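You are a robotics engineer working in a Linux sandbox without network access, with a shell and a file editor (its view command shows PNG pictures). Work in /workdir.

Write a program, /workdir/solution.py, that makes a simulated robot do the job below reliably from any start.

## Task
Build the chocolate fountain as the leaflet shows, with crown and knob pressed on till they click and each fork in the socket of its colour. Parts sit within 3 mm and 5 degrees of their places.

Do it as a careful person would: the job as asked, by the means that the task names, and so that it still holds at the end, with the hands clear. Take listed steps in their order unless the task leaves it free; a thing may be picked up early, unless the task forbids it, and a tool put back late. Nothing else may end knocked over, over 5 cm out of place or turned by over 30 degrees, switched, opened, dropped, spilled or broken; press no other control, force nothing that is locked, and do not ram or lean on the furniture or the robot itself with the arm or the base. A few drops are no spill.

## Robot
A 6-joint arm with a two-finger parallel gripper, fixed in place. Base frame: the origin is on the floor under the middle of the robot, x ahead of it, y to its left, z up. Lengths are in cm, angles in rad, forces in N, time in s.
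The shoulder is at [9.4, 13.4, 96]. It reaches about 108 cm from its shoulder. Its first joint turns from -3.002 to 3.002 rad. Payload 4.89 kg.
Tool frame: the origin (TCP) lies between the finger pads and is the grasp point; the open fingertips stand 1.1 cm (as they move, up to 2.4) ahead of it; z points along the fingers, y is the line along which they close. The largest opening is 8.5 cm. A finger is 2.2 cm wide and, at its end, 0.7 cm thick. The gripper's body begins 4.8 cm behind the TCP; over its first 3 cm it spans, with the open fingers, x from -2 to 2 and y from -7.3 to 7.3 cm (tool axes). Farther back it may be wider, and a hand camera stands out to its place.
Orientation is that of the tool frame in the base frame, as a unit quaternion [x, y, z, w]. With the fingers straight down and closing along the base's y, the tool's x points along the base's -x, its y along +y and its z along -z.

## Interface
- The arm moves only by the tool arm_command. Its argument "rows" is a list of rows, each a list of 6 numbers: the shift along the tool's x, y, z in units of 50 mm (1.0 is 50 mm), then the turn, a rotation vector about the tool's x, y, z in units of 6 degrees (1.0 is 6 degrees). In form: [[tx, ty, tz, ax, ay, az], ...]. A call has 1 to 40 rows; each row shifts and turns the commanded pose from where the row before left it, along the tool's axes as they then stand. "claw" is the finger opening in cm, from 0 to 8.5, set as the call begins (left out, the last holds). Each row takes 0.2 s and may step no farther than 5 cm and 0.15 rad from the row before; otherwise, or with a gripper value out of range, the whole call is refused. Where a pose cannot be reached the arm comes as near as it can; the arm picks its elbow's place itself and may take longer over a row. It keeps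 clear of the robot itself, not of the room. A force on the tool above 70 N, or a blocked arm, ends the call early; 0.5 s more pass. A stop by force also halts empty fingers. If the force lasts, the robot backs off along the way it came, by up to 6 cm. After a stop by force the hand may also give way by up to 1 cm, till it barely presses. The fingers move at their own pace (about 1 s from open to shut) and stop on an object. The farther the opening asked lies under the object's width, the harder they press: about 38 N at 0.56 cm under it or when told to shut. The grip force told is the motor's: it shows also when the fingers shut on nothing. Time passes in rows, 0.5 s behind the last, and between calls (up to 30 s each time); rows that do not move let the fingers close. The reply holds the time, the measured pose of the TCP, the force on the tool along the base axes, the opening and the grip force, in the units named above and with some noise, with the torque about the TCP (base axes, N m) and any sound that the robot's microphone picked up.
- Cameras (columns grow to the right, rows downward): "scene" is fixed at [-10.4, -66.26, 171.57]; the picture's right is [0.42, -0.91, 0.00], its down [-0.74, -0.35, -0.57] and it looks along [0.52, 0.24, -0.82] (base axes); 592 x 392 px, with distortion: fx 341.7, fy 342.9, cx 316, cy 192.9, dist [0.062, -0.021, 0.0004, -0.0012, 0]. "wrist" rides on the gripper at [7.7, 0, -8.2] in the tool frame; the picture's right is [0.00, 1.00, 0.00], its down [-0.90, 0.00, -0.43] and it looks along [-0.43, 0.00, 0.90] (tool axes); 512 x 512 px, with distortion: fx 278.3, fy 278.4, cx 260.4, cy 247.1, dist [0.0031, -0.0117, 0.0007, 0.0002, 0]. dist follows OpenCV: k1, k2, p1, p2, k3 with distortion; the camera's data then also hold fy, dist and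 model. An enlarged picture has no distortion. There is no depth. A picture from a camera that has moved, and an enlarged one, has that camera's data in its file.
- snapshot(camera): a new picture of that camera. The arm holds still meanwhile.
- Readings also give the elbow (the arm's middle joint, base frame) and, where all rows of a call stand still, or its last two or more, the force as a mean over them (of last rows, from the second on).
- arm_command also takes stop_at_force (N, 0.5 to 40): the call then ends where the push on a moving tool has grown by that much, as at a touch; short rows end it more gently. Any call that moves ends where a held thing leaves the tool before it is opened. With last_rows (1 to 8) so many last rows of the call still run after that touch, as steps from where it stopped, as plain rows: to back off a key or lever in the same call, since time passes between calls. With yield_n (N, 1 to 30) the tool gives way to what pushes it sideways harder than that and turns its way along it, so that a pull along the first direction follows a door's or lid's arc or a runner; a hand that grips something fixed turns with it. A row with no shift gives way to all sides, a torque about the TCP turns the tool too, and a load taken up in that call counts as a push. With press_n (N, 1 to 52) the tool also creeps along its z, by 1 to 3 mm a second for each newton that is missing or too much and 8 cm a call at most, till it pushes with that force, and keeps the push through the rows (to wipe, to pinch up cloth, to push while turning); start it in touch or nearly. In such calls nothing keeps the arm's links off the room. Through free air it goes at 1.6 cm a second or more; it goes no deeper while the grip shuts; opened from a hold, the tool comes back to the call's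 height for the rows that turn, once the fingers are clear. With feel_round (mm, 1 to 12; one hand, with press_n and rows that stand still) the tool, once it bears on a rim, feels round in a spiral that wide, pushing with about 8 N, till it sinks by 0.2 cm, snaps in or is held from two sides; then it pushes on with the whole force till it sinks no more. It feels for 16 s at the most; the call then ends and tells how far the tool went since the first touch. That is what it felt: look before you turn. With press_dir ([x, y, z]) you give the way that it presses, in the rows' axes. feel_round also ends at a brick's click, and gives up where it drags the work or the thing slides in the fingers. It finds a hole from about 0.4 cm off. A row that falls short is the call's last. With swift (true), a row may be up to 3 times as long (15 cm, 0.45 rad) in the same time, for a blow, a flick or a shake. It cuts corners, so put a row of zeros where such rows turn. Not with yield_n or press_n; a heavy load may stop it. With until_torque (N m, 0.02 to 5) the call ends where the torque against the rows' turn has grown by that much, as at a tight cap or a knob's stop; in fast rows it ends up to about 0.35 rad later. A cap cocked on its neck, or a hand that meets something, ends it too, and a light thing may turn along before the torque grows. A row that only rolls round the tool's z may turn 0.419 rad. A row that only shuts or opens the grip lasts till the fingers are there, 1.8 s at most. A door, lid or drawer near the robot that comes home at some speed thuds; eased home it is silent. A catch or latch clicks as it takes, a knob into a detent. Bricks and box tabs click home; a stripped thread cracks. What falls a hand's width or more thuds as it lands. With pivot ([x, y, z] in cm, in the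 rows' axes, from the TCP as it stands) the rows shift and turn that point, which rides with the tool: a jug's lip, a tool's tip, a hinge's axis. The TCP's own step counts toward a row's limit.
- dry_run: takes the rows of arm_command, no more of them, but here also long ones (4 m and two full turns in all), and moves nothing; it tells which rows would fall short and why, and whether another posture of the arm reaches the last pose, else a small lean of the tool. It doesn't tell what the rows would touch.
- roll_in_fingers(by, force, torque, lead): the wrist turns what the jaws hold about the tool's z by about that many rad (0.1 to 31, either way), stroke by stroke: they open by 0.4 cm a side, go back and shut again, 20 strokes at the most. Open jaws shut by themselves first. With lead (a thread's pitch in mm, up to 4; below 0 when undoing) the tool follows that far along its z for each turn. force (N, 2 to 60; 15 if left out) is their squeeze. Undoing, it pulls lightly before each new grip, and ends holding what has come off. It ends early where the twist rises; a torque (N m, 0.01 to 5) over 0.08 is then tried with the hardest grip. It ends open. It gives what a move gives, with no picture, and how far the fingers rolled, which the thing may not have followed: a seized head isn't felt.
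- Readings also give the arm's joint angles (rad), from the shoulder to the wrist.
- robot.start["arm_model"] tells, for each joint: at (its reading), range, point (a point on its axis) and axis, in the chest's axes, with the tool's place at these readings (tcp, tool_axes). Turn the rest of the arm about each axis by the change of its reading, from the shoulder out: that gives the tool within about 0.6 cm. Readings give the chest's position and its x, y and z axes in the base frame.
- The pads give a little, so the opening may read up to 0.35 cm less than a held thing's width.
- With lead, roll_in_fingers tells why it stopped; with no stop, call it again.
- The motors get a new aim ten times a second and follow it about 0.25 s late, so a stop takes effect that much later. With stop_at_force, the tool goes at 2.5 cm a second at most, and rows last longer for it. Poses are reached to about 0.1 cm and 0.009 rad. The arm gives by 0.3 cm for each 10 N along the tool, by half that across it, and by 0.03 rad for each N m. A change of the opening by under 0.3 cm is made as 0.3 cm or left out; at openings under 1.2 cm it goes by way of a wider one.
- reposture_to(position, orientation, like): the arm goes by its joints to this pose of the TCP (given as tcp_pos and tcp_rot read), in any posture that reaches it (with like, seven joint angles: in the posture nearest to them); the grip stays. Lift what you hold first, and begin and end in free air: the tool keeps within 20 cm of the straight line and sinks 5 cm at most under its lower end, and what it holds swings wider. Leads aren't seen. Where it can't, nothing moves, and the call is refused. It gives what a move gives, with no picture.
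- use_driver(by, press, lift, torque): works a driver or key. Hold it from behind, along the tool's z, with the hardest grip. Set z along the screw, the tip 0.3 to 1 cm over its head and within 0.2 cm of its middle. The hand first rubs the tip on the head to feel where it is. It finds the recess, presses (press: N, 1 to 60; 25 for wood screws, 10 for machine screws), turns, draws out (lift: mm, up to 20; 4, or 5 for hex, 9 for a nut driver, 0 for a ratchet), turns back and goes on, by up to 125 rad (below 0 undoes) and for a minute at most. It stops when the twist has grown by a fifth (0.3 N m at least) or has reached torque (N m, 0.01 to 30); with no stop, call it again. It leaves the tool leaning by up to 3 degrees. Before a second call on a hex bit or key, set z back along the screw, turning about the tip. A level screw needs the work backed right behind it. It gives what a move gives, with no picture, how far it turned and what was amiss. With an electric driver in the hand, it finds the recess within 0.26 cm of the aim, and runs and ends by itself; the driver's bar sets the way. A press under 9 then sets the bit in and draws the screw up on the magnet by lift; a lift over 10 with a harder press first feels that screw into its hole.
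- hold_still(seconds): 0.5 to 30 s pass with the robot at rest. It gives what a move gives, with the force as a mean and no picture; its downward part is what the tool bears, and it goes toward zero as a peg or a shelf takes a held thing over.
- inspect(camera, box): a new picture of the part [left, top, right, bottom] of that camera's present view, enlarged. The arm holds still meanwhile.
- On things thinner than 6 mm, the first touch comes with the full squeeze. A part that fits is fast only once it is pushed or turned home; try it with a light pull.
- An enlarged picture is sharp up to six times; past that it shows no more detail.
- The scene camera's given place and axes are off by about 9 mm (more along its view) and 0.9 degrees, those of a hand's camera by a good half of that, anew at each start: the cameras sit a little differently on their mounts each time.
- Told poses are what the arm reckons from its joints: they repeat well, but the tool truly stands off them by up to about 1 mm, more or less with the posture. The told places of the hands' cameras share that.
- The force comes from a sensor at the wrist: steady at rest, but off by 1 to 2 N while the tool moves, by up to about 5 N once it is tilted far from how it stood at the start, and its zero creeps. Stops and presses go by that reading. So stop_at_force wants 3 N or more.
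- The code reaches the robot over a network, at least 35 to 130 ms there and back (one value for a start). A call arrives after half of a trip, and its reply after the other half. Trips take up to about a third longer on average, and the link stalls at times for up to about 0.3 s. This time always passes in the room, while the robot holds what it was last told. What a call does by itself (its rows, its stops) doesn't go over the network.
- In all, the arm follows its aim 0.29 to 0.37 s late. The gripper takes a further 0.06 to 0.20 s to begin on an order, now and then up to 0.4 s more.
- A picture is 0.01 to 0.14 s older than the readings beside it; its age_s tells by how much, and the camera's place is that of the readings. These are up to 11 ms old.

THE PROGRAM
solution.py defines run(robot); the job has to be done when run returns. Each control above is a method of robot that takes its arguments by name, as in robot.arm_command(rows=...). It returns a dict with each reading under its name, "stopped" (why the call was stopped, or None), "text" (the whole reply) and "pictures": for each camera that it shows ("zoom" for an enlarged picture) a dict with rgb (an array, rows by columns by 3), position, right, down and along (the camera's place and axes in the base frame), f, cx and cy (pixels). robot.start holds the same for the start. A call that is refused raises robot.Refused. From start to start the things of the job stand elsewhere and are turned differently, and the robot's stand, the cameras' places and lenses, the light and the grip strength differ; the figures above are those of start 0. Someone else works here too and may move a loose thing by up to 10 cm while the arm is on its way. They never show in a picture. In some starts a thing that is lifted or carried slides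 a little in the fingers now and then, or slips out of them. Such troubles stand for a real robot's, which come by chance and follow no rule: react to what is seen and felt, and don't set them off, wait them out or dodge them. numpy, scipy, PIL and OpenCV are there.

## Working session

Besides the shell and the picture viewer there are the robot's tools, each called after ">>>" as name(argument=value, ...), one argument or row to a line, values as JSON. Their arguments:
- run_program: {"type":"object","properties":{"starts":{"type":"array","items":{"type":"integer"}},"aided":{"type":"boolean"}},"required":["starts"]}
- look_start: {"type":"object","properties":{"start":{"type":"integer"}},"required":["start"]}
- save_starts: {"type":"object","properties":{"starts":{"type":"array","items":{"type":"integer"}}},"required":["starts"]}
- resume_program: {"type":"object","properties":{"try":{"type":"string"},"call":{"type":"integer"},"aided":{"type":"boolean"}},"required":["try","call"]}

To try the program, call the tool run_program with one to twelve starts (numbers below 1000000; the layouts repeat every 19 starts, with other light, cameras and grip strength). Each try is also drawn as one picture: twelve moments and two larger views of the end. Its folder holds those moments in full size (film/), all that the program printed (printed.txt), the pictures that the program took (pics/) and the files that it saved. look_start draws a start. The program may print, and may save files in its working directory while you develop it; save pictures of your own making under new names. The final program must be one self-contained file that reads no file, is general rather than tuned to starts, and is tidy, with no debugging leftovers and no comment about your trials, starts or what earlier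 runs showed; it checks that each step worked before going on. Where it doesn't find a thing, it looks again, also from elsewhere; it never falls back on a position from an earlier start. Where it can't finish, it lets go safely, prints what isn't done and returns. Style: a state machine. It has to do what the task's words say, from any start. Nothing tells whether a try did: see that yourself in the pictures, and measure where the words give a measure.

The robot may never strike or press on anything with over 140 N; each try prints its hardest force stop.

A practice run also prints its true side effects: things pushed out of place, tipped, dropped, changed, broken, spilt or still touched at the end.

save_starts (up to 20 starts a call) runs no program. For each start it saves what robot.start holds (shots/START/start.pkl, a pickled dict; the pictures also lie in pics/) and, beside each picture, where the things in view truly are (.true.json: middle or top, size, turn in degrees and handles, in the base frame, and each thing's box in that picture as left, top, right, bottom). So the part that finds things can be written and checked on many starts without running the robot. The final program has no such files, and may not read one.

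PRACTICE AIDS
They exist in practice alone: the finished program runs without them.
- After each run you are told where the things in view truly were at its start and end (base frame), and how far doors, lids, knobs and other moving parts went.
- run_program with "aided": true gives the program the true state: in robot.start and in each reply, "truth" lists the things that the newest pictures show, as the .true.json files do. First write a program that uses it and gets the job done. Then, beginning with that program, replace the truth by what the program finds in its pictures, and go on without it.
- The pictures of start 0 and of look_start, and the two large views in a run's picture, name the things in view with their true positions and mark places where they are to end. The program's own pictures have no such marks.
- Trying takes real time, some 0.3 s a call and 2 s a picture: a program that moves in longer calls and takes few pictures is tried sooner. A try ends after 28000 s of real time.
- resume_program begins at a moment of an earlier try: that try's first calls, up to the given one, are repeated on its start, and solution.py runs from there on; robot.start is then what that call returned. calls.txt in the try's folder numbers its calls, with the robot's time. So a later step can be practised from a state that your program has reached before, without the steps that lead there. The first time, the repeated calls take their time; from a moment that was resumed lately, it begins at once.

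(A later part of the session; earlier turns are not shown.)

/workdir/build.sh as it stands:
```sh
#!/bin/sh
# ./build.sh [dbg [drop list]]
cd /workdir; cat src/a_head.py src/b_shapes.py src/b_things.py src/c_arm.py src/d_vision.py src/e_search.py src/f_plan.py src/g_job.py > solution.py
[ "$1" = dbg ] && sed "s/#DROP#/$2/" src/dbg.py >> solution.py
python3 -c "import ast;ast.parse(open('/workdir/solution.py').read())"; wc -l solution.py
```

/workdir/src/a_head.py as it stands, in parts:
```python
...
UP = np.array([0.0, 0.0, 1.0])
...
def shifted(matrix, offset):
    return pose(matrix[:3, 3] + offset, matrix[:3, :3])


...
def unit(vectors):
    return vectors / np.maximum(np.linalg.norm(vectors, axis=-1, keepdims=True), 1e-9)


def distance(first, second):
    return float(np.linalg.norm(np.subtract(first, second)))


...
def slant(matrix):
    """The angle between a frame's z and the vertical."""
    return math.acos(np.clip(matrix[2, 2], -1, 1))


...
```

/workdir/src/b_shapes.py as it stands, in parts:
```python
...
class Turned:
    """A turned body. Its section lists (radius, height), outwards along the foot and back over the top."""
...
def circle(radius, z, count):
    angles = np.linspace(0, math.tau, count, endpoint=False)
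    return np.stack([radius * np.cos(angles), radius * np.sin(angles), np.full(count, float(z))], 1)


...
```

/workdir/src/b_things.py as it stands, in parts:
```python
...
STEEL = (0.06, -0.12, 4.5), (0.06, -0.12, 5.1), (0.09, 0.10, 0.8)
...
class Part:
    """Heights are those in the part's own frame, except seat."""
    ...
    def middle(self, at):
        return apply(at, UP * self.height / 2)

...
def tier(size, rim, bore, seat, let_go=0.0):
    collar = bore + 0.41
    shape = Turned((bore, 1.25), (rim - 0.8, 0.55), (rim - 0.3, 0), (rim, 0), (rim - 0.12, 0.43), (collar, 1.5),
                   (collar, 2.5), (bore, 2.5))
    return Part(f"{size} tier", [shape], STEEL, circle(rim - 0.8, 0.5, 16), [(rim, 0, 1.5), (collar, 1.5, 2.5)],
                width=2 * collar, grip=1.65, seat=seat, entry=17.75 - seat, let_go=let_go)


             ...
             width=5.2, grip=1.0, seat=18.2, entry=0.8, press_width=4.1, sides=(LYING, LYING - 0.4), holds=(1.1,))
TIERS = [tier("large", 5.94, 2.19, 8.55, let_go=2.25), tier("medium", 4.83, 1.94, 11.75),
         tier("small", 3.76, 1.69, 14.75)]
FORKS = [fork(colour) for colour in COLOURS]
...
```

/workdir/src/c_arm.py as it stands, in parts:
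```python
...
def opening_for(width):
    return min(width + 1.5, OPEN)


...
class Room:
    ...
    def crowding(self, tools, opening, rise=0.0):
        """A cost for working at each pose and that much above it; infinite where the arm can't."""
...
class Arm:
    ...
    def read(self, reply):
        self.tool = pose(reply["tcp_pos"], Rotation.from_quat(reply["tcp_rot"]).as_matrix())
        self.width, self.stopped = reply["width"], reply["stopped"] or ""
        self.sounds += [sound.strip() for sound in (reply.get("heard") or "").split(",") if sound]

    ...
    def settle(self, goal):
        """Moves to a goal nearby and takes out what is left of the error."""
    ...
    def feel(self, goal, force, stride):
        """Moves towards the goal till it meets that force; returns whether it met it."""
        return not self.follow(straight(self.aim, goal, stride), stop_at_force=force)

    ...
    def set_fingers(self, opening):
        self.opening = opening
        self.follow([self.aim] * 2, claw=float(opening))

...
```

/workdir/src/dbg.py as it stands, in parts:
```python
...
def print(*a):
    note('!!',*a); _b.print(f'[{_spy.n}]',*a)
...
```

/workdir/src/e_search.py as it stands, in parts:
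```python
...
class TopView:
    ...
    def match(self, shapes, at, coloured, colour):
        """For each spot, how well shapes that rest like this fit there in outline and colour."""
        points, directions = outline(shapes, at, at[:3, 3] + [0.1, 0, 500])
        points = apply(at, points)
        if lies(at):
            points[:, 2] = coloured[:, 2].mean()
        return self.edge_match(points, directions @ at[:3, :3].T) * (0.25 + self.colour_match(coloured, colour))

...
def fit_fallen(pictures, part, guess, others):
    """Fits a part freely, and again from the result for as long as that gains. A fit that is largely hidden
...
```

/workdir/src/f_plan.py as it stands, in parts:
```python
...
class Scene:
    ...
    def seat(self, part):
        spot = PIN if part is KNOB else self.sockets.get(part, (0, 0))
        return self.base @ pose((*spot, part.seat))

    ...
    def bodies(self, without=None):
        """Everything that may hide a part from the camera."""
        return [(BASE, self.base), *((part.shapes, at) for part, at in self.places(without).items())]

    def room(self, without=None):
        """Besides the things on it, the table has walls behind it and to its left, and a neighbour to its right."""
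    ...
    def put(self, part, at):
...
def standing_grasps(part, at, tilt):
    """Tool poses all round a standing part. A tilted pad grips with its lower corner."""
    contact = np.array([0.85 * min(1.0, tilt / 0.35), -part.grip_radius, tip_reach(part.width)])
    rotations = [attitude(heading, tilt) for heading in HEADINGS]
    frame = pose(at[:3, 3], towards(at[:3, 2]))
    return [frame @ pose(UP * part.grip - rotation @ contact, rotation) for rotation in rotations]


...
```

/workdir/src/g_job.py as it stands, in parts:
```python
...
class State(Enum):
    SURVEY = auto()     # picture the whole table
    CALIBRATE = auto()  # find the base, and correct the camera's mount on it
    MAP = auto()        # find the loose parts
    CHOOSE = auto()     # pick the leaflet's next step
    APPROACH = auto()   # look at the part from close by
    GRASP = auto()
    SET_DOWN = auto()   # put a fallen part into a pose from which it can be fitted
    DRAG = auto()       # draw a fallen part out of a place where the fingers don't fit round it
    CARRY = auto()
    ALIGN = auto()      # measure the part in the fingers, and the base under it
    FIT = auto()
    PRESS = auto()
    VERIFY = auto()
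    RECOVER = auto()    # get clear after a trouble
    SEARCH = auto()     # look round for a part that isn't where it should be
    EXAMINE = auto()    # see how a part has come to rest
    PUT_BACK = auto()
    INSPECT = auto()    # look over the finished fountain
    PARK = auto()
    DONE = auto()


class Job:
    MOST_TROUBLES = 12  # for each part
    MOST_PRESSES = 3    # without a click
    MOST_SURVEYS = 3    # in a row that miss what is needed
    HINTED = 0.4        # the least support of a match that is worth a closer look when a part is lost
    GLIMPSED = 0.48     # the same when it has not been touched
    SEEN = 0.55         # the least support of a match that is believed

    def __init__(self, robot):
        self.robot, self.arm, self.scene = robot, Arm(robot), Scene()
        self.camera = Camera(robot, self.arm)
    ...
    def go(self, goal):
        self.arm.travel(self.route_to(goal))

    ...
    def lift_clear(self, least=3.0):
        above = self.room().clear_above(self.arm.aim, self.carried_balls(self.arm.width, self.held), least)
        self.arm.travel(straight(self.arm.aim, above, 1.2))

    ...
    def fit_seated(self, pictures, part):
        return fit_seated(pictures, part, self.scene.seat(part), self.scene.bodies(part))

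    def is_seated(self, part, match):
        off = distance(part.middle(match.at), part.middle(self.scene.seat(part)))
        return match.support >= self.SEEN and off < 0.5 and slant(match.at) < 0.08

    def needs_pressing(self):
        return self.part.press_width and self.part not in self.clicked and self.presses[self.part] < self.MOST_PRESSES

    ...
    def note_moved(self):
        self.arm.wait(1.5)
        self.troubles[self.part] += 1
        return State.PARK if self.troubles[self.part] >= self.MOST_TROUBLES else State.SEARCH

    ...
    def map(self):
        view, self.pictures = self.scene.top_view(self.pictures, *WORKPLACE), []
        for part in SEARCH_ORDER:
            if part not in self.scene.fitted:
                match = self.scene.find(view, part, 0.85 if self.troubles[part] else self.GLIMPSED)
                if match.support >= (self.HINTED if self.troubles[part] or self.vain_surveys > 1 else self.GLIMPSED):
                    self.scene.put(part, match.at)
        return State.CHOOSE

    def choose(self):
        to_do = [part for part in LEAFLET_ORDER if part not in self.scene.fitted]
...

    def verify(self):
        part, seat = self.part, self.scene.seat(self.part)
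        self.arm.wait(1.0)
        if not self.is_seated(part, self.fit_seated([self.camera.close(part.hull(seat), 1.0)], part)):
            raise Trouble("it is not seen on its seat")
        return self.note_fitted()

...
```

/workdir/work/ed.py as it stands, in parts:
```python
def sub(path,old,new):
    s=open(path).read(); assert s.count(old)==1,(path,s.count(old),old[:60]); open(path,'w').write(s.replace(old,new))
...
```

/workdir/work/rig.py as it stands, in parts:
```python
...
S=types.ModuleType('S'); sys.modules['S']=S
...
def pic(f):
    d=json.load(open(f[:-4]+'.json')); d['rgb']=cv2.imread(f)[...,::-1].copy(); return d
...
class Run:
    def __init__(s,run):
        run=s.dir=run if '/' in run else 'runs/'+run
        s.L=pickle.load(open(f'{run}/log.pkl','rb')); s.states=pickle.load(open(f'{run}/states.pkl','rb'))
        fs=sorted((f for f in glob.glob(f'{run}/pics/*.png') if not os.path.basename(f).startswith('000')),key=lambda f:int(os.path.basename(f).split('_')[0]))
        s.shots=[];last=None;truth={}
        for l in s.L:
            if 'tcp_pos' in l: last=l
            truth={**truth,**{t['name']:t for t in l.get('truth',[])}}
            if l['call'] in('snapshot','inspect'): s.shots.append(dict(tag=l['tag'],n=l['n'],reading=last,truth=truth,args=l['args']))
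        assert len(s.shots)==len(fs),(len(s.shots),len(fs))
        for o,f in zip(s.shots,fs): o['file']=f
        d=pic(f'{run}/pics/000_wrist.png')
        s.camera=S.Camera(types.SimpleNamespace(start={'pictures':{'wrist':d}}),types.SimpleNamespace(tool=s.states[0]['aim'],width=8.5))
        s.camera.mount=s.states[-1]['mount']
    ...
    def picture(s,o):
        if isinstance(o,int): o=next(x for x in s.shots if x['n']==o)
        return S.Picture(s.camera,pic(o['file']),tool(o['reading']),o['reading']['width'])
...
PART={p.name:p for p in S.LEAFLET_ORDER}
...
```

```bash
cd /workdir && cp -r src old/src_046 && cat work/ed.py && cat > /tmp/e.py <<'E'
import sys; sys.path.insert(0,'work')
from ed import *
sub(T,'''    shape = Turned((bore, 1.25), (rim - 0.8, 0.55), (rim - 0.3, 0), (rim, 0), (rim - 0.12, 0.43), (collar, 1.5),
                   (collar, 2.5), (bore, 2.5))
    return Part(f"{size} tier", [shape], STEEL, circle(rim - 0.8, 0.5, 16),''','''    shape = Turned((bore, 1.2), (rim - 0.65, 0.35), (rim - 0.35, 0), (rim, 0), (rim - 0.07, 0.25), (rim - 0.29, 0.48),
                   (collar, 1.55), (collar, 2.5), (bore, 2.5))
    return Part(f"{size} tier", [shape], STEEL, circle(rim - 0.85, 0.5, 16),''')
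sub(T,'''TIERS = [tier("large", 5.94, 2.19, 8.55, let_go=2.25), tier("medium", 4.83, 1.94, 11.75),
         tier("small", 3.76, 1.69, 14.75)]''','''TIERS = [tier("large", 5.99, 2.19, 8.6, let_go=2.2), tier("medium", 4.88, 1.94, 11.8), tier("small", 3.79, 1.69, 14.8)]''')
sub(G,'''    PRESS = auto()
''','''    PRESS = auto()
    TAP = auto()        # free a tier that has lodged on the column just short of its seat
''')
sub(G,"MOST_PRESSES = 3    # without a click","MOST_PRESSES = 3    # that do not bring a part home")
sub(G,"off < 0.5 and slant(match.at) < 0.08","off < 0.4 and slant(match.at) < 0.055")
sub(G,'''    def needs_pressing(self):''','''    def needs_tapping(self, at):
        """Whether the part is a tier that sits on its own step of the column, but not yet on the shoulder."""
        way = self.scene.seat(self.part)[:3, 3] - at[:3, 3]
        lodged = math.hypot(*way[:2]) < 0.5 and abs(way[2]) < 2.5 and slant(at) < 0.15
        return self.part in TIERS and lodged and self.presses[self.part] < self.MOST_PRESSES

    def needs_pressing(self):''')
sub(G,'''    def verify(self):''','''    def tap(self):
        """Bears on the tier's skirt with both fingertips, one of them on its high side."""
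        arm, part, scene, opening = self.arm, self.part, self.scene, opening_for(self.part.width)
        self.presses[part] += 1
        tools = np.array([shifted(grasp, -UP) for tilt in (0, 0.3, 0.6, 0.8)
                          for grasp in standing_grasps(part, scene.seat(part), tilt)])
        along_slope = np.abs(tools[:, :2, 1] @ unit(scene.loose[part][:2, 2]))
        tool = tools[np.argmin(scene.room(part).crowding(tools, opening, 5) + 200 * (tools[:, 2, 2] - along_slope))]
        arm.set_fingers(opening)
        self.go(shifted(tool, UP * 5))
        arm.settle(shifted(tool, UP * 4.5))
        arm.feel(tool, 5, 0.15)
        self.lift_clear(5.0)
        return self.note_moved()

    def verify(self):''')
sub(G,'''        scene.put(part, match.at)
        return State.EXAMINE

    def examine''','''        scene.put(part, match.at)
        return State.TAP if self.needs_tapping(match.at) else State.EXAMINE

    def examine''')
E
python3 /tmp/e.py && ./build.sh dbg "RESUME=('046_start193',164,'large tier')" && cat work/refind.py work/allmap.py | cut -c1-200
```

```text
def sub(path,old,new):
    s=open(path).read(); assert s.count(old)==1,(path,s.count(old),old[:60]); open(path,'w').write(s.replace(old,new))
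def between(path,a,b,new):
    s=open(path).read(); assert s.count(a)==1,(a,s.count(a)); i=s.index(a); j=s.index(b,i+len(a)) if b else len(s); open(path,'w').write(s[:i]+new+s[j:])
A,B,T,C,D,E,F,G=[f'/workdir/src/{n}.py' for n in 'a_head b_shapes b_things c_arm d_vision e_search f_plan g_job'.split()]
2123 solution.py
"""regression: SEARCH of parts that had fallen, against the pose that EXAMINE then gave"""
import sys,time; sys.path.insert(0,'work')
from rig import *
np.set_printoptions(precision=1,suppress=True,linewidth=200)
k=int(sys.argv[1]); jobs=[]
for d in sorted(glob.glob('runs/02[0-9]_*')+glob.glob('runs/03*')):
    if not os.path.exists(d+'/states.pkl'): continue
    st=pickle.load(open(d+'/states.pkl','rb'))
    for i,a in enumerate(st[:-2]):
        if a['state']=='search':
            nxt=next((b for b in st[i+1:] if b['state'] in('approach','search','park')),None)
            if nxt and nxt['state']=='approach' and nxt['part']==a['part'] and S.slant(nxt['loose'][a['part']])>0.3 and a['part'] in sys.argv[2:]: jobs.append((d,a,st[i+1]['n'],nxt['loose'][a['part']]
            elif d.endswith('031_start127') and a['part'] in sys.argv[2:]: jobs.append((d,a,st[i+1]['n'],S.AUGER.centred([14.7,-64,76.6],np.eye(3))))
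seen={}
for j in jobs: seen.setdefault((j[0],j[1]['part']),[]).append(j)
jobs=[j for v in seen.values() for j in (v[:2] if 'start48' not in v[0][0] else v[:1])]
for d,a,n1,true in jobs[k::2]:
    R=Run(d); part=PART[a['part']]; sc=R.scene(a['n']); ps=[R.picture(o) for o in R.shots if a['n']<o['n']<=n1]
    last=part.middle(sc.loose.pop(part)); t=time.time()
    m=sc.find(sc.top_view(ps,last,24),part,0.85)
    print(d[5:],part.name,round(m.support,2),m.points,'err',round(S.distance(part.middle(m.at),part.middle(true)),1),round(time.time()-t),flush=True)
import sys; sys.path.insert(0,'work')
from rig import *
runs=sorted(glob.glob('runs/02[6-8]_*'))[int(sys.argv[1])::2]
for run in runs:
    try: R=Run(run)
    except Exception: continue
    st=next(s for s in R.states if s['state']=='choose'); old=R.scene(st['n'])
    ps=[R.picture(o) for o in R.tagged('survey')[:6]]
    st['loose'].setdefault('auger',S.upright((17.4,-58.1,74.6)))
    mount=R.camera.mount; R.told(); good=sum(m.support>.62 and m.points>500 for m in map(S.spot_base,ps)); R.camera.mount=mount
    sc=S.Scene(); sc.base=old.base; sc.survey_furniture(ps)
    sc.sockets=S.match_sockets([R.picture(o) for o in R.tagged('calibrate')],sc.base)
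    view=sc.top_view(ps,*S.WORKPLACE); out=[]
    for part in S.SEARCH_ORDER:
        m=sc.find(view,part,0); 
        if m.support>0: sc.put(part,m.at)
        d=S.distance(part.middle(m.at),part.middle(st['loose'][part.name])) if m.support>0 else 9
        if d>0.3 or m.support<0.56: out.append(f'{part.name} {m.support:.2f} d{d:.1f}')
    print(run[5:],good,sc.sockets==old.sockets,round(S.distance(sc.leaflet[:3,3],old.leaflet[:3,3]),1),out,flush=True)
```

>>> resume_program(
  try="046_start193",
  call=167,
)

```text
start 193: the program crashed; ended at 298 s after 0 calls; force stops 0; side effects: none; picture: runs/049_start193/film.png
truly, at the start (base frame, cm): fountain base middle [41.3, -55.8, 77.5], turned -135.0 degrees; fountain basin middle [69.1, -46.5, 75.7], turned -113.0 degrees; auger middle [27.8, -66.3, 81.0], turned -99.0 degrees; fountain column middle [23.1, -76.0, 81.1], turned -39.0 degrees; large tier middle [50.0, -84.5, 75.2], turned 167.0 degrees; medium tier middle [83.0, -33.5, 75.2], turned -90.0 degrees; small tier middle [97.9, -24.2, 75.2], turned 2.0 degrees; green dipping fork middle [58.3, -26.5, 76.0], turned -156.0 degrees; red dipping fork middle [54.6, -28.1, 76.0], turned -156.0 degrees; blue dipping fork middle [51.0, -29.8, 76.0], turned -156.0 degrees; yellow dipping fork middle [47.2, -31.5, 76.0], turned -156.0 degrees; fountain crown middle [67.9, -10.5, 75.1], turned 4.0 degrees; speed knob middle [80.4, -7.8, 74.9], turned 146.0 degrees; auger stand middle [27.8, -66.3, 75.2], turned -99.0 degrees; fork rest middle [52.8, -29.2, 74.9], turned -156.0 degrees
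truly, at the end (base frame, cm): fountain base middle [41.3, -55.8, 77.5], turned -135.0 degrees; fountain basin middle [43.3, -57.7, 80.2], turned -138.0 degrees; auger middle [43.3, -57.7, 85.6], turned -140.0 degrees; fountain column middle [43.3, -57.7, 85.9], turned -15.0 degrees; large tier middle [43.3, -57.7, 84.1], turned 174.0 degrees; medium tier middle [83.0, -33.5, 75.2], turned -90.0 degrees; green dipping fork middle [58.3, -26.5, 76.0], turned -156.0 degrees; red dipping fork middle [54.6, -28.1, 76.0], turned -156.0 degrees; blue dipping fork middle [51.0, -29.8, 76.0], turned -156.0 degrees; yellow dipping fork middle [47.2, -31.5, 76.0], turned -156.0 degrees; speed knob middle [35.8, -50.3, 76.9], turned 72.0 degrees; auger stand middle [27.8, -66.3, 75.2], turned -99.0 degrees; fork rest middle [52.8, -29.2, 74.9], turned -156.0 degrees; leaflet middle [79.5, -69.7, 87.3], turned -138.0 degrees
Traceback (most recent call last):
  File "solution.py", line 2119, in run
    try: _run(_spy)
         ~~~~^^^^^^
  File "solution.py", line 2027, in run
    Job(robot).run()
    ~~~^^^^^^^
  File "solution.py", line 1578, in __init__
    self.camera = Camera(robot, self.arm)
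                  ~~~~~~^^^^^^^^^^^^^^^^^
  File "solution.py", line 741, in __init__
    self.lens = robot.start["pictures"]["wrist"]
                ~~~~~~~~~~~~~~~~~~~~~~~^^^^^^^^^
KeyError: 'wrist'
```

```bash
cd /workdir && ./build.sh dbg "RESUME=('046_start193',167,'large tier')"
```

```text
2123 solution.py
```

>>> resume_program(
  try="046_start193",
  call=177,
  aided=true,
)

```text
start 193: the program ran to its end; ended at 776 s after 243 calls; force stops 0; side effects: none; picture: runs/050_start193/film.png
truly, at the start (base frame, cm): fountain base middle [41.3, -55.8, 77.5], turned -135.0 degrees; fountain basin middle [69.1, -46.5, 75.7], turned -113.0 degrees; auger middle [27.8, -66.3, 81.0], turned -99.0 degrees; fountain column middle [23.1, -76.0, 81.1], turned -39.0 degrees; large tier middle [50.0, -84.5, 75.2], turned 167.0 degrees; medium tier middle [83.0, -33.5, 75.2], turned -90.0 degrees; small tier middle [97.9, -24.2, 75.2], turned 2.0 degrees; green dipping fork middle [58.3, -26.5, 76.0], turned -156.0 degrees; red dipping fork middle [54.6, -28.1, 76.0], turned -156.0 degrees; blue dipping fork middle [51.0, -29.8, 76.0], turned -156.0 degrees; yellow dipping fork middle [47.2, -31.5, 76.0], turned -156.0 degrees; fountain crown middle [67.9, -10.5, 75.1], turned 4.0 degrees; speed knob middle [80.4, -7.8, 74.9], turned 146.0 degrees; auger stand middle [27.8, -66.3, 75.2], turned -99.0 degrees; fork rest middle [52.8, -29.2, 74.9], turned -156.0 degrees
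truly, at the end (base frame, cm): fountain base middle [41.3, -55.8, 77.5], turned -135.0 degrees; fountain basin middle [43.3, -57.7, 80.2], turned -138.0 degrees; auger middle [43.3, -57.7, 85.6], turned -140.0 degrees; fountain column middle [43.2, -57.7, 85.9], turned -15.0 degrees; large tier middle [43.2, -57.7, 83.8], turned 174.0 degrees; medium tier middle [43.2, -57.7, 87.0], turned -118.0 degrees; small tier middle [43.3, -57.7, 90.0], turned -43.0 degrees; green dipping fork middle [32.5, -54.3, 81.7], turned 41.0 degrees; red dipping fork middle [45.0, -46.8, 81.7], turned -28.0 degrees; blue dipping fork middle [32.5, -59.5, 81.7], turned 141.0 degrees; yellow dipping fork middle [39.9, -46.9, 81.7], turned -9.0 degrees; fountain crown middle [43.2, -57.7, 93.3], turned -40.0 degrees; speed knob middle [35.8, -50.3, 76.9], turned 72.0 degrees; fork rest middle [53.0, -29.1, 74.9], turned -156.0 degrees
[33] medium tier, grasp: it is not where it was seen
[243] The fountain is built.
```

```bash
cd /workdir && grep -v "search fallen" runs/050_start193/log.txt | head -40 | cut -c1-190;  grep -A30 INSPECT runs/050_start193/log.txt | cut -c1-150
```

```text
[0 0s] SEARCH LARGE TIER cpu 0
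[9 318s]    search large tier 0.24 524 [41.61, -46.55, 75.25] 0.0 err [-1.69, 11.15, -8.85] tilt 5
[9 318s]    seated large tier 0.74 544 [43.37, -57.63, 84.07] 4.5 err [0.07, 0.07, -0.03] tilt 5
[9 318s]      off [0.12, 0.08, 0.22]
[9 318s]    stuck large tier 0.73 543 [43.37, -57.62, 84.11] 5.0 err [0.07, 0.08, 0.01] tilt 5
[9 318s] TAP LARGE TIER cpu 55
[13 363s]     stop stopped in row 30: the force on the tool changed by as much  [42.54, -56.91, 85.8] [0.8, -1.2, -0.1] 6.68 
[15 367s] SEARCH LARGE TIER cpu 55
[25 379s]    search large tier 0.22 602 [39.71, -46.46, 75.25] 0.0 err [-3.59, 11.24, -8.55] tilt 0
[25 379s]    seated large tier 0.77 542 [43.32, -57.66, 83.91] 0.4 err [0.02, 0.04, 0.11] tilt 0
[25 379s]      off [0.07, 0.05, 0.06]
[25 379s]    stuck large tier 0.77 542 [43.32, -57.66, 83.92] 0.4 err [0.02, 0.04, 0.12] tilt 0
[25 379s] CHOOSE LARGE TIER cpu 108
[25 379s] APPROACH MEDIUM TIER cpu 108
[26 379s]    plan FIT 33.02 tilt 0 roll [-0.05, -0.06] spin -170
[29 416s]    look medium tier 0.95 220 [83.02, -33.52, 75.25] 0.0 err [0.02, -0.02, 0.05] tilt 0
[29 416s] GRASP MEDIUM TIER cpu 108
[30 416s]    plan FIT 33.02 tilt 0 roll [-0.05, -0.06] spin -170
[33 420s]    look medium tier 0.04 213 [83.13, -32.85, 75.25] 0.0 err [-2.27, 8.05, -0.05] tilt 0
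[33 420s] !! medium tier, grasp: it is not where it was seen
[33 420s] RECOVER MEDIUM TIER cpu 109
[36 425s] SEARCH MEDIUM TIER cpu 109
[46 439s]    search medium tier 0.83 660 [85.43, -40.92, 75.25] 0.0 err [0.03, -0.02, 0.05] tilt 0
[46 439s] EXAMINE MEDIUM TIER cpu 111
[58 458s]    examined medium tier 0.95 862 [85.44, -40.95, 75.25] 0.0 err [0.04, -0.05, 0.05] tilt 0
[58 458s] APPROACH MEDIUM TIER cpu 114
[59 458s]    plan FIT 33.03 tilt 0 roll [0.07, -0.06] spin -160
[62 468s]    look medium tier 0.91 220 [85.4, -40.93, 75.25] 0.0 err [0.0, -0.03, 0.05] tilt 0
[62 468s] GRASP MEDIUM TIER cpu 115
[63 468s]    plan FIT 33.03 tilt 0 roll [0.07, -0.06] spin -160
[66 471s]    look medium tier 0.92 212 [85.43, -40.94, 75.25] 0.0 err [0.03, -0.04, 0.05] tilt 0
[69 476s] CARRY MEDIUM TIER cpu 116
[71 483s] ALIGN MEDIUM TIER cpu 116
[73 483s]    held medium tier 0.9 202 [43.26, -57.57, 96.15] 0.5 err [-0.04, 0.03, 0.05] tilt 0
[73 483s]      moved [0.0, 0.03, 0.02]
[76 487s] FIT MEDIUM TIER cpu 116
[77 493s]    lowered True [-0.09, 0.07, 0.03] 4.64
[79 496s] VERIFY MEDIUM TIER cpu 116
[81 498s]    seated medium tier 0.86 151 [43.14, -57.65, 87.14] 0.4 err [-0.06, 0.05, 0.14] tilt 0
[81 498s]      off [-0.11, 0.06, 0.09]
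[230 754s] INSPECT RED FORK cpu 136
[240 769s]    seated knob 0.95 240 [35.83, -50.31, 76.98] 0.5 err [0.03, -0.01, 0.08] tilt 0
[240 769s]      off [0.09, -0.08, 0.08]
[240 769s]    seated basin 0.93 587 [43.33, -57.66, 80.22] 0.8 err [0.03, 0.04, 0.02] tilt 0
[240 769s]      off [0.09, 0.05, 0.02]
[240 769s]    seated large tier 0.92 168 [43.24, -57.72, 83.8] 1.2 err [0.04, -0.02, -0.0] tilt 0
[240 769s]      off [-0.01, -0.01, -0.05]
[240 769s]    seated medium tier 0.92 170 [43.17, -57.68, 87.13] 0.6 err [-0.03, 0.02, 0.13] tilt 0
[240 769s]      off [-0.07, 0.03, 0.08]
[240 769s]    seated small tier 0.81 313 [43.26, -57.76, 90.04] 0.9 err [-0.04, -0.06, 0.04] tilt 1
[240 769s]      off [0.01, -0.05, -0.01]
[240 769s]    seated crown 0.91 710 [43.19, -57.71, 93.33] 0.1 err [-0.01, -0.01, 0.03] tilt 0
[240 769s]      off [-0.05, -0.0, 0.03]
[240 769s]    seated blue fork 0.84 296 [32.47, -59.49, 81.77] 0.3 err [-0.03, 0.01, 0.07] tilt 0
[240 769s]      off [-0.03, -0.07, 0.07]
[240 769s]    seated green fork 0.91 289 [32.45, -54.33, 81.77] 0.2 err [-0.05, -0.03, 0.07] tilt 0
[240 769s]      off [-0.04, 0.0, 0.07]
[240 769s]    seated yellow fork 0.95 285 [39.88, -46.96, 81.78] 0.2 err [-0.02, -0.06, 0.08] tilt 0
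[240 769s]      off [0.03, 0.01, 0.08]
[240 769s]    seated red fork 0.87 287 [44.97, -46.9, 81.76] 0.2 err [-0.03, -0.1, 0.06] tilt 0
[240 769s]      off [0.04, 0.06, 0.06]
[240 769s] PARK RED FORK cpu 137
[243 776s] !! The fountain is built.
[243 776s] cpu 136.88 MB 161
```

```bash
cd /workdir && cat > /tmp/r.py <<'E'
import sys; sys.path.insert(0,'work')
from rig import *
k=int(sys.argv[1]); worst={}
for d in sorted(glob.glob('runs/03[034]_*')+glob.glob('runs/04[06]_*'))[k::2]:
    R=Run(d); st=R.states
    for i,a in enumerate(st[:-1]):
        b=st[i+1]
        if a['state'] in('verify','search','inspect') and (b['state'] in('choose','park','press')):
            ps=[R.picture(o) for o in R.shots if a['n']<o['n']<=b['n']]; sc=R.scene(a['n'])
            if not ps: continue
            parts=[PART[a['part']]] if a['state']!='inspect' else [p for p in S.LEAFLET_ORDER if p not in(S.AUGER,S.COLUMN)]
            for P in parts:
                if a['state']=='search': sc.loose.pop(P,None)
                m=S.fit_seated(ps,P,sc.seat(P),sc.bodies(P)); off=S.distance(P.middle(m.at),P.middle(sc.seat(P))); sl=math.degrees(S.slant(m.at))
                if a['state']=='search' or off>0.3 or sl>2.4 or m.support<0.65 or m.points<110: print(d[5:],a['state'],P.name,round(m.support,2),m.points,round(off,2),round(sl,1),flush=True)
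E
(python3 /tmp/r.py 0 > /tmp/r0 & python3 /tmp/r.py 1 > /tmp/r1; wait); cat /tmp/r0 /tmp/r1
```

```text
030_start127 verify knob 0.96 76 0.17 0.9
030_start127 verify blue fork 0.97 94 0.04 0.4
030_start127 verify green fork 1.0 81 0.06 0.0
030_start127 verify yellow fork 1.0 95 0.06 0.3
030_start127 verify red fork 0.9 97 0.12 0.1
030_start136 verify knob 1.0 75 0.09 0.5
030_start136 search large tier 0.78 535 0.18 3.2
030_start136 verify blue fork 0.99 92 0.06 0.1
030_start136 verify green fork 0.98 91 0.16 0.4
030_start136 verify yellow fork 1.0 96 0.05 0.2
030_start136 verify red fork 1.0 93 0.05 0.2
030_start138 verify knob 0.97 74 0.15 0.3
030_start138 verify blue fork 0.98 96 0.07 0.2
030_start138 verify green fork 1.0 86 0.03 0.1
030_start138 verify yellow fork 0.98 94 0.09 0.2
030_start138 verify red fork 1.0 97 0.07 0.5
030_start140 verify knob 0.99 73 0.09 0.3
030_start140 verify blue fork 0.97 97 0.06 0.2
030_start140 verify green fork 0.99 95 0.02 0.3
030_start140 verify yellow fork 1.0 95 0.07 0.3
030_start140 verify red fork 0.99 95 0.06 0.1
030_start142 verify knob 0.99 74 0.11 0.6
030_start142 verify blue fork 0.96 100 0.14 0.3
030_start142 verify green fork 1.0 95 0.03 0.2
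030_start142 verify yellow fork 0.98 84 0.1 0.1
030_start142 verify red fork 0.99 96 0.05 0.3
030_start144 verify knob 0.95 75 0.1 0.5
030_start144 verify blue fork 0.93 95 0.06 0.5
030_start144 verify green fork 0.99 95 0.02 0.3
030_start144 verify yellow fork 0.97 94 0.06 0.3
030_start144 verify red fork 1.0 87 0.04 0.1
033_start146 verify knob 0.96 74 0.15 0.8
033_start146 verify blue fork 0.99 97 0.08 0.3
033_start146 verify green fork 0.98 95 0.05 0.2
033_start146 verify yellow fork 0.93 101 0.18 0.3
033_start146 verify red fork 0.99 96 0.09 0.5
033_start148 verify knob 0.96 74 0.11 0.8
033_start148 verify blue fork 0.97 93 0.05 0.1
033_start148 verify green fork 0.93 94 0.03 0.3
033_start148 verify yellow fork 0.99 97 0.07 0.2
033_start148 verify red fork 0.99 89 0.03 0.5
033_start150 verify knob 0.96 74 0.1 0.4
033_start150 verify blue fork 1.0 95 0.04 0.1
033_start150 verify green fork 0.99 96 0.06 0.1
033_start150 verify yellow fork 0.99 96 0.03 0.6
033_start150 verify red fork 1.0 95 0.04 0.4
033_start152 verify knob 0.99 75 0.11 0.5
033_start152 verify blue fork 1.0 89 0.06 0.1
033_start152 verify green fork 0.98 94 0.06 0.4
033_start152 verify yellow fork 1.0 95 0.04 0.1
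033_start152 verify red fork 1.0 84 0.08 0.2
033_start154 verify knob 1.0 75 0.18 0.9
033_start154 verify blue fork 0.97 98 0.11 0.2
033_start154 verify green fork 1.0 92 0.03 0.2
033_start154 verify yellow fork 0.98 94 0.09 0.4
033_start154 verify red fork 1.0 97 0.05 0.4
033_start156 verify knob 0.93 73 0.22 0.7
033_start156 verify blue fork 0.96 99 0.13 0.5
033_start156 verify green fork 0.98 97 0.11 0.5
033_start156 verify yellow fork 1.0 96 0.09 0.4
033_start156 verify red fork 1.0 95 0.09 0.4
034_start158 verify knob 0.97 75 0.11 0.3
034_start158 verify blue fork 0.99 95 0.04 0.1
034_start158 verify green fork 1.0 95 0.1 0.1
034_start158 verify yellow fork 0.91 98 0.13 0.5
034_start158 verify red fork 1.0 94 0.02 0.2
034_start160 verify knob 1.0 74 0.06 0.9
034_start160 verify blue fork 0.88 98 0.22 0.7
034_start160 verify green fork 0.95 99 0.09 0.7
034_start160 verify yellow fork 0.97 94 0.05 0.5
034_start160 verify red fork 0.98 96 0.05 0.3
034_start162 verify knob 1.0 74 0.07 0.6
034_start162 verify blue fork 0.94 101 0.15 0.3
034_start162 verify green fork 0.96 91 0.12 0.9
034_start162 verify yellow fork 0.94 95 0.05 0.0
034_start162 verify red fork 0.98 95 0.09 0.2
034_start164 verify knob 1.0 74 0.09 0.4
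034_start164 verify blue fork 0.98 97 0.09 0.2
034_start164 verify green fork 0.99 95 0.04 0.3
034_start164 verify yellow fork 1.0 96 0.07 0.1
034_start164 verify red fork 1.0 95 0.06 0.1
034_start166 verify knob 0.96 73 0.07 0.4
034_start166 verify blue fork 0.97 99 0.11 0.1
034_start166 verify green fork 0.98 97 0.09 0.4
034_start166 verify yellow fork 0.98 96 0.05 0.0
034_start166 verify red fork 0.98 96 0.07 0.2
034_start168 verify knob 0.96 75 0.12 0.5
034_start168 verify large tier 0.86 156 0.16 3.7
034_start168 verify blue fork 1.0 95 0.05 0.4
034_start168 verify green fork 0.98 96 0.07 0.3
034_start168 verify yellow fork 0.99 96 0.08 0.7
034_start168 verify red fork 1.0 92 0.04 0.1
040_start170 verify knob 0.97 73 0.11 0.6
040_start172 verify knob 1.0 74 0.14 0.6
040_start172 verify blue fork 0.98 96 0.1 0.2
040_start172 verify green fork 0.87 102 0.13 0.3
040_start172 verify yellow fork 1.0 74 0.2 0.3
040_start172 verify red fork 0.96 97 0.09 0.4
040_start174 verify knob 0.99 74 0.04 0.5
040_start174 verify blue fork 0.99 95 0.08 0.5
040_start174 verify green fork 0.97 87 0.08 0.4
040_start174 verify yellow fork 0.96 98 0.08 0.2
040_start176 verify knob 0.99 74 0.15 0.5
040_start176 verify blue fork 1.0 92 0.03 0.3
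040_start176 verify green fork 1.0 94 0.02 0.2
040_start176 verify yellow fork 0.97 95 0.11 0.2
040_start176 verify red fork 1.0 88 0.04 0.1
040_start178 verify knob 1.0 74 0.11 0.7
040_start178 verify blue fork 1.0 96 0.07 0.1
040_start178 verify green fork 0.99 90 0.06 0.2
040_start178 verify yellow fork 0.83 106 0.2 0.1
040_start178 verify red fork 0.97 98 0.11 0.3
040_start180 verify knob 1.0 74 0.04 0.5
040_start180 verify blue fork 1.0 95 0.04 0.1
040_start180 verify green fork 1.0 95 0.01 0.3
040_start180 verify yellow fork 0.93 94 0.02 0.2
040_start180 verify red fork 0.87 101 0.13 0.3
046_start182 verify knob 0.97 74 0.16 0.3
046_start182 verify blue fork 0.96 98 0.06 0.9
046_start182 verify green fork 1.0 95 0.05 0.2
046_start182 verify yellow fork 0.98 97 0.08 0.1
046_start182 verify red fork 1.0 96 0.04 0.5
046_start184 verify knob 0.97 74 0.09 0.8
046_start184 verify blue fork 0.98 92 0.09 0.2
046_start184 verify green fork 0.9 100 0.11 0.3
046_start184 verify yellow fork 0.99 95 0.01 0.2
046_start184 verify red fork 0.99 90 0.03 0.2
046_start186 verify knob 0.96 74 0.09 0.2
046_start186 verify blue fork 1.0 95 0.01 0.3
046_start186 verify green fork 0.99 96 0.06 0.1
046_start186 verify yellow fork 0.97 99 0.1 0.1
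046_start186 verify red fork 1.0 94 0.04 0.4
046_start188 verify knob 0.95 74 0.17 0.9
046_start188 verify blue fork 0.9 104 0.16 0.2
046_start188 verify green fork 0.97 97 0.06 0.6
046_start188 verify yellow fork 1.0 95 0.02 0.5
046_start188 verify red fork 1.0 92 0.03 0.5
046_start190 verify knob 0.97 74 0.09 0.5
046_start190 verify blue fork 1.0 97 0.06 0.1
046_start190 verify green fork 0.99 95 0.06 0.1
046_start190 verify yellow fork 1.0 95 0.02 0.4
046_start190 verify red fork 0.98 91 0.08 0.2
046_start192 verify knob 1.0 74 0.17 0.4
046_start192 verify blue fork 0.96 97 0.07 0.4
046_start192 verify green fork 0.99 94 0.04 0.1
046_start192 verify yellow fork 0.95 98 0.11 0.4
046_start192 verify red fork 1.0 91 0.02 0.2
030_start135 verify knob 0.99 74 0.15 0.5
030_start135 verify blue fork 0.99 96 0.06 0.2
030_start135 verify green fork 1.0 95 0.02 0.6
030_start135 verify yellow fork 0.99 95 0.04 0.4
030_start135 verify red fork 1.0 97 0.08 0.4
030_start137 verify knob 0.99 75 0.14 1.1
030_start137 verify blue fork 0.99 94 0.06 0.3
030_start137 verify green fork 0.96 96 0.04 0.2
030_start137 verify yellow fork 0.99 94 0.07 0.3
030_start137 verify red fork 0.91 95 0.08 0.2
030_start139 verify knob 0.96 73 0.12 0.9
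030_start139 verify blue fork 0.99 95 0.05 0.1
030_start139 verify green fork 1.0 82 0.05 0.2
030_start139 verify yellow fork 0.98 94 0.03 0.1
030_start139 verify red fork 0.99 86 0.05 0.3
030_start141 verify knob 1.0 74 0.03 0.5
030_start141 verify blue fork 1.0 95 0.08 0.3
030_start141 verify green fork 1.0 94 0.06 0.2
030_start141 verify yellow fork 0.99 94 0.06 0.3
030_start141 verify red fork 1.0 95 0.03 0.5
030_start143 verify knob 0.99 74 0.08 0.7
030_start143 verify blue fork 0.96 89 0.04 0.2
030_start143 verify green fork 0.92 92 0.14 1.1
030_start143 verify yellow fork 0.93 91 0.1 0.7
030_start143 verify red fork 1.0 83 0.09 0.2
030_start145 verify knob 0.95 75 0.08 0.4
030_start145 verify blue fork 1.0 82 0.11 0.2
030_start145 verify green fork 1.0 82 0.06 0.2
030_start145 verify yellow fork 0.94 98 0.1 0.3
030_start145 verify red fork 1.0 94 0.03 0.2
033_start147 verify knob 1.0 74 0.11 0.7
033_start147 verify blue fork 1.0 90 0.03 0.3
033_start147 verify green fork 0.98 94 0.01 0.1
033_start147 verify yellow fork 1.0 95 0.07 0.2
033_start147 verify red fork 1.0 96 0.08 0.2
033_start149 verify knob 0.99 73 0.16 0.5
033_start149 verify blue fork 0.96 99 0.11 0.2
033_start149 verify green fork 0.92 103 0.18 0.2
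033_start149 verify yellow fork 0.95 100 0.13 0.0
033_start149 verify red fork 0.99 96 0.06 0.1
033_start151 verify knob 0.99 73 0.14 0.7
033_start151 verify blue fork 1.0 95 0.04 0.2
033_start151 verify green fork 1.0 95 0.02 0.3
033_start151 verify yellow fork 0.96 95 0.04 0.7
033_start151 verify red fork 0.95 101 0.13 0.2
033_start153 verify knob 0.97 74 0.06 0.8
033_start153 verify blue fork 0.97 96 0.02 0.3
033_start153 verify green fork 1.0 83 0.07 0.2
033_start153 verify yellow fork 0.97 96 0.03 0.3
033_start153 verify red fork 0.99 91 0.09 0.2
033_start155 verify knob 0.97 75 0.11 0.9
033_start155 search medium tier 0.74 484 0.18 1.2
033_start155 verify blue fork 0.88 107 0.17 0.5
033_start155 verify green fork 0.95 94 0.26 0.8
033_start155 verify yellow fork 0.94 101 0.18 0.2
033_start155 verify red fork 0.94 99 0.19 0.3
033_start157 verify knob 0.99 74 0.14 0.8
034_start159 verify knob 0.99 73 0.11 0.9
034_start159 verify blue fork 1.0 95 0.04 0.5
034_start159 verify green fork 0.96 98 0.08 0.4
034_start159 verify yellow fork 0.96 98 0.1 0.6
034_start159 verify red fork 1.0 95 0.06 0.4
034_start161 verify knob 1.0 74 0.11 0.3
034_start161 verify blue fork 1.0 85 0.11 1.2
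034_start161 verify green fork 1.0 86 0.07 0.7
034_start161 verify yellow fork 0.9 96 0.08 0.6
034_start161 verify red fork 1.0 85 0.08 0.1
034_start163 verify knob 1.0 74 0.09 0.6
034_start163 verify blue fork 0.97 95 0.02 0.2
034_start163 verify green fork 1.0 95 0.02 0.2
034_start163 verify yellow fork 1.0 87 0.02 0.2
034_start163 verify red fork 0.99 95 0.05 0.1
034_start165 verify knob 0.97 74 0.13 0.5
034_start165 verify blue fork 1.0 95 0.03 0.5
034_start165 verify green fork 0.94 96 0.11 0.4
034_start165 verify yellow fork 1.0 94 0.01 0.4
034_start165 verify red fork 0.99 96 0.06 0.2
034_start167 verify knob 0.96 74 0.15 0.2
034_start167 verify blue fork 1.0 95 0.11 0.2
034_start167 verify green fork 0.98 97 0.07 0.2
034_start167 verify yellow fork 0.98 97 0.08 0.2
034_start167 verify red fork 1.0 96 0.06 0.0
034_start169 verify knob 0.99 75 0.1 0.6
034_start169 verify blue fork 0.99 96 0.05 0.1
034_start169 verify green fork 0.99 91 0.05 0.5
034_start169 verify yellow fork 1.0 95 0.04 0.2
034_start169 verify red fork 0.96 97 0.12 0.4
040_start171 verify knob 0.96 73 0.15 0.3
040_start171 verify blue fork 0.99 96 0.07 0.5
040_start171 verify green fork 1.0 95 0.04 0.2
040_start171 verify yellow fork 1.0 96 0.05 0.3
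040_start171 verify red fork 1.0 95 0.03 0.2
040_start173 verify knob 0.96 75 0.17 1.2
040_start173 verify blue fork 0.93 100 0.14 0.1
040_start173 verify green fork 0.91 101 0.18 0.5
040_start173 verify yellow fork 0.99 88 0.06 0.2
040_start173 verify red fork 0.99 97 0.07 0.3
040_start175 verify knob 1.0 74 0.08 0.5
040_start175 verify blue fork 1.0 95 0.01 0.3
040_start175 verify green fork 1.0 94 0.06 0.2
040_start175 verify yellow fork 1.0 89 0.03 0.1
040_start175 verify red fork 1.0 91 0.03 0.2
040_start177 verify knob 0.96 74 0.13 0.6
040_start177 verify blue fork 0.97 99 0.09 0.5
040_start177 verify green fork 0.99 97 0.06 0.5
040_start177 verify yellow fork 0.99 95 0.04 0.6
040_start177 verify red fork 0.99 94 0.07 0.5
040_start179 verify knob 0.97 75 0.06 0.7
040_start179 verify blue fork 0.98 91 0.06 0.4
040_start179 verify green fork 0.98 93 0.04 0.5
040_start179 verify yellow fork 0.95 87 0.03 0.1
040_start179 verify red fork 1.0 89 0.05 0.1
040_start181 verify knob 1.0 74 0.09 0.7
040_start181 verify blue fork 1.0 95 0.03 0.1
040_start181 verify green fork 0.97 89 0.15 0.5
040_start181 verify yellow fork 0.95 93 0.17 0.2
040_start181 verify red fork 0.94 101 0.12 0.3
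046_start183 verify knob 0.99 73 0.09 0.4
046_start183 verify blue fork 0.98 96 0.07 0.1
046_start183 verify green fork 1.0 95 0.05 0.3
046_start183 verify yellow fork 0.98 96 0.05 0.1
046_start183 verify red fork 0.97 96 0.06 0.3
046_start185 verify knob 0.99 74 0.11 0.2
046_start185 verify blue fork 1.0 95 0.02 0.4
046_start185 verify green fork 0.98 97 0.09 0.3
046_start185 verify yellow fork 0.98 97 0.11 0.6
046_start185 verify red fork 0.99 95 0.04 0.3
046_start187 verify knob 0.97 74 0.09 0.6
046_start187 verify large tier 0.82 161 0.25 4.5
046_start187 verify blue fork 0.99 95 0.05 0.1
046_start187 verify green fork 0.97 95 0.07 0.3
046_start187 verify yellow fork 0.99 94 0.06 0.2
046_start187 verify red fork 0.98 93 0.05 0.2
046_start189 verify knob 1.0 73 0.08 0.6
046_start189 verify blue fork 1.0 95 0.06 0.5
046_start189 verify green fork 1.0 95 0.04 0.4
046_start189 verify yellow fork 1.0 95 0.02 0.4
046_start189 verify red fork 1.0 95 0.06 0.2
046_start191 verify knob 1.0 75 0.09 0.5
046_start191 verify blue fork 0.98 98 0.07 0.1
046_start191 verify green fork 1.0 89 0.04 0.1
046_start191 verify yellow fork 1.0 81 0.09 0.3
046_start191 verify red fork 0.95 96 0.05 0.4
046_start193 verify knob 0.97 75 0.12 0.7
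046_start193 search large tier 0.73 542 0.23 4.4
046_start193 verify blue fork 0.98 97 0.06 0.2
046_start193 verify green fork 0.97 92 0.12 0.6
046_start193 verify yellow fork 0.83 104 0.16 0.4
046_start193 verify red fork 0.95 95 0.1 0.3
```

```bash
cd /workdir && sed -i "s#glob.glob('runs/02\[6-8\]_\*')#glob.glob('runs/04[06]_*')#" work/allmap.py && (timeout 560 python3 work/allmap.py 0 > /tmp/a0 & timeout 560 python3 work/allmap.py 1 > /tmp/a1; wait); cat /tmp/a0 /tmp/a1
```

```text
040_start170 3 True 0.0 []
040_start172 3 True 0.0 ['auger 0.53 d0.0']
040_start174 2 True 0.0 []
040_start176 3 True 0.0 ['small tier 0.87 d0.4', 'auger 0.55 d0.0']
040_start178 3 True 0.0 []
040_start180 2 True 0.0 []
046_start182 3 True 0.0 ['auger 0.52 d0.0']
046_start184 2 True 0.0 []
046_start186 3 True 0.0 []
046_start188 3 True 0.0 []
046_start190 2 True 0.0 []
046_start192 3 True 0.4 []
040_start171 2 True 0.0 []
040_start173 3 True 0.0 []
040_start175 1 True 0.0 ['auger 0.55 d0.0']
040_start177 2 True 0.0 []
040_start179 2 True 0.0 []
040_start181 4 True 0.0 ['auger 0.53 d0.0']
046_start183 3 True 0.0 ['auger 0.48 d0.0']
046_start185 3 True 0.0 []
046_start187 3 True 0.0 []
046_start189 3 True 0.0 []
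046_start191 3 True 0.0 []
046_start193 2 True 0.0 []
```

```bash
cd /workdir && sed -i "s#glob.glob('runs/03\*')#glob.glob('runs/0[34]*')#" work/refind.py && (timeout 570 python3 work/refind.py 0 'large tier' 'medium tier' 'small tier' > /tmp/a0 2>&1 & timeout 570 python3 work/refind.py 1 'large tier' 'medium tier' 'small tier' > /tmp/a1 2>&1; wait); cat /tmp/a0 /tmp/a1 | tail -40
```

```text
024_start48 large tier 0.93 630 err 0.2 6
Traceback (most recent call last):
  File "/workdir/work/refind.py", line 18, in <module>
    R=Run(d); part=PART[a['part']]; sc=R.scene(a['n']); ps=[R.picture(o) for o in R.shots if a['n']<o['n']<=n1]
  File "/workdir/work/rig.py", line 19, in __init__
    assert len(s.shots)==len(fs),(len(s.shots),len(fs))
           ^^^^^^^^^^^^^^^^^^^^^
AssertionError: (77, 78)
Traceback (most recent call last):
  File "/workdir/work/refind.py", line 18, in <module>
    R=Run(d); part=PART[a['part']]; sc=R.scene(a['n']); ps=[R.picture(o) for o in R.shots if a['n']<o['n']<=n1]
  File "/workdir/work/rig.py", line 19, in __init__
    assert len(s.shots)==len(fs),(len(s.shots),len(fs))
           ^^^^^^^^^^^^^^^^^^^^^
AssertionError: (77, 78)
```

```bash
cd /workdir && ls runs/038_start145/pics | head -4; ls runs/039_start159/pics | head -3; ls -d runs/03[5-9]_*; python3 - <<'E'
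s=open('work/rig.py').read()
s=s.replace("        assert len(s.shots)==len(fs)","        fs=fs[len(fs)-len(s.shots):]\n        assert len(s.shots)==len(fs)")
s=s.replace("d=pic(f'{run}/pics/000_wrist.png')","d=pic(sorted(glob.glob(f'{run}/pics/*_wrist.png'))[0])")
open('work/rig.py','w').write(s)
E
(timeout 560 python3 work/refind.py 0 'large tier' 'medium tier' 'small tier' > /tmp/a0 2>&1 & timeout 560 python3 work/refind.py 1 'large tier' 'medium tier' 'small tier' > /tmp/a1 2>&1; wait); cat /tmp/a0 /tmp/a1 | tail -40
```

```text
428_wrist.json
428_wrist.png
431_wrist.json
431_wrist.png
508_wrist.json
508_wrist.png
511_wrist.json
runs/035_start157
runs/036_start48
runs/037_start145
runs/037_start159
runs/037_start162
runs/037_start163
runs/037_start167
runs/037_start168
runs/038_start145
runs/039_start159
024_start48 large tier 0.93 630 err 0.2 6
035_start157 large tier 0.76 645 err 0.1 53
037_start145 large tier 0.81 546 err 0.1 8
037_start159 large tier 0.71 693 err 0.0 53
037_start162 large tier 0.88 584 err 0.1 51
037_start162 small tier 0.66 540 err 0.1 47
037_start167 large tier 0.79 639 err 0.1 44
037_start168 large tier 0.86 607 err 0.1 40
037_start168 medium tier 0.8 531 err 0.1 5
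038_start145 small tier 0.58 437 err 0.2 37
035_start157 large tier 0.78 609 err 0.1 51
036_start48 large tier 0.93 630 err 0.1 6
037_start145 medium tier 0.88 551 err 0.2 7
037_start159 medium tier 0.76 576 err 0.1 6
037_start162 medium tier 0.74 593 err 0.0 50
037_start163 large tier 0.77 639 err 0.1 52
037_start167 small tier 0.71 456 err 0.3 46
037_start168 large tier 0.8 662 err 0.0 45
037_start168 small tier 0.66 477 err 0.1 35
039_start159 small tier 0.72 561 err 0.0 34
```

```bash
cd /workdir && grep -h "examined small\|examined large" runs/038_start145/log.txt runs/039_start159/log.txt runs/037_start16[278]/log.txt | cut -c1-110; cat > /tmp/v.py <<'E'
import sys; sys.path.insert(0,'work')
from rig import *
import itertools
dims={S.TIERS[0]:(5.94,2.19),S.TIERS[1]:(4.83,1.94),S.TIERS[2]:(3.76,1.69)}
new={P:P.shapes for P in dims}
old={P:[S.Turned((bore,1.25),(rim-.8,.55),(rim-.3,0),(rim,0),(rim-.12,.43),(bore+.41,1.5),(bore+.41,2.5),(bore,2.5))] for P,(rim,bore) in dims.items()}
for d in sorted(glob.glob('runs/03[5-9]_*')):
    R=Run(d); st=R.states
    for a,b in zip(st,st[1:]):
        if a['state']=='examine' and 'tier' in a['part'] and b['state']=='approach' and S.slant(b['loose'][a['part']])>0.2:
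            P=PART[a['part']]; sc=R.scene(a['n']); ps=[R.picture(o) for o in R.shots if a['n']<o['n']<=b['n']]; out=[]
            for sh in (old,new):
                for q in sh: q.shapes=sh[q]
                m=S.fit_fallen(ps,P,b['loose'][a['part']],sc.bodies(P)); out+=[round(m.support,2),m.points,round(math.degrees(S.slant(m.at))),'|']
            print(d[5:],P.name,*out)
E
python3 /tmp/v.py
```

```text
[21 719s]    examined small tier 0.88 685 [46.89, -51.73, 83.69] 74.1 
[21 849s]    examined small tier 0.85 760 [42.12, -36.88, 83.59] 73.1 
[179 333s]    examined large tier 0.81 874 [66.03, -50.25, 83.79] 138.7 
[218 406s]    examined large tier 0.8 1101 [38.91, -66.96, 75.3] 0.8 
[353 683s]    examined small tier 0.9 759 [54.94, -44.66, 83.76] 73.4 
[179 324s]    examined large tier 0.84 932 [43.43, -37.18, 83.15] 123.7 
[218 390s]    examined large tier 0.78 1103 [14.39, -68.88, 75.25] 0.0 
[352 631s]    examined small tier 0.85 716 [41.32, -43.41, 83.74] 74.4 
[184 352s]    examined large tier 0.84 907 [56.18, -62.85, 83.07] 124.2 
[224 451s]    examined large tier 0.81 909 [56.21, -62.84, 83.08] 124.0 
[264 518s]    examined large tier 0.86 1105 [30.97, -69.08, 75.25] 0.0 
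[437 835s]    examined small tier 0.38 782 [53.49, -56.96, 92.81] 177.4 
[470 911s]    examined small tier 0.91 760 [48.25, -53.21, 83.65] 75.4 
035_start157 large tier 0.81 913 124 | 0.81 891 124 |
035_start157 large tier 0.81 907 124 | 0.82 883 124 |
035_start157 large tier 0.8 905 124 | 0.81 884 124 |
036_start48 large tier 0.73 927 178 | 0.72 905 179 |
037_start145 large tier 0.77 879 177 | 0.78 868 177 |
037_start145 medium tier 0.76 884 169 | 0.82 872 169 |
037_start159 large tier 0.7 940 124 | 0.77 910 124 |
037_start159 medium tier 0.75 828 174 | 0.8 819 174 |
037_start162 large tier 0.81 875 139 | 0.84 864 138 |
037_start162 medium tier 0.76 859 66 | 0.84 688 65 |
037_start162 small tier 0.91 759 73 | 0.89 727 73 |
037_start163 large tier 0.78 850 124 | 0.83 792 124 |
037_start167 large tier 0.84 931 124 | 0.83 874 124 |
037_start167 small tier 0.84 716 74 | 0.84 681 74 |
037_start168 large tier 0.84 907 124 | 0.83 880 124 |
037_start168 large tier 0.81 909 124 | 0.85 882 124 |
037_start168 medium tier 0.76 869 175 | 0.82 851 175 |
037_start168 small tier 0.91 760 75 | 0.87 729 75 |
038_start145 small tier 0.88 678 74 | 0.86 634 74 |
039_start159 small tier 0.85 762 73 | 0.87 715 73 |
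```

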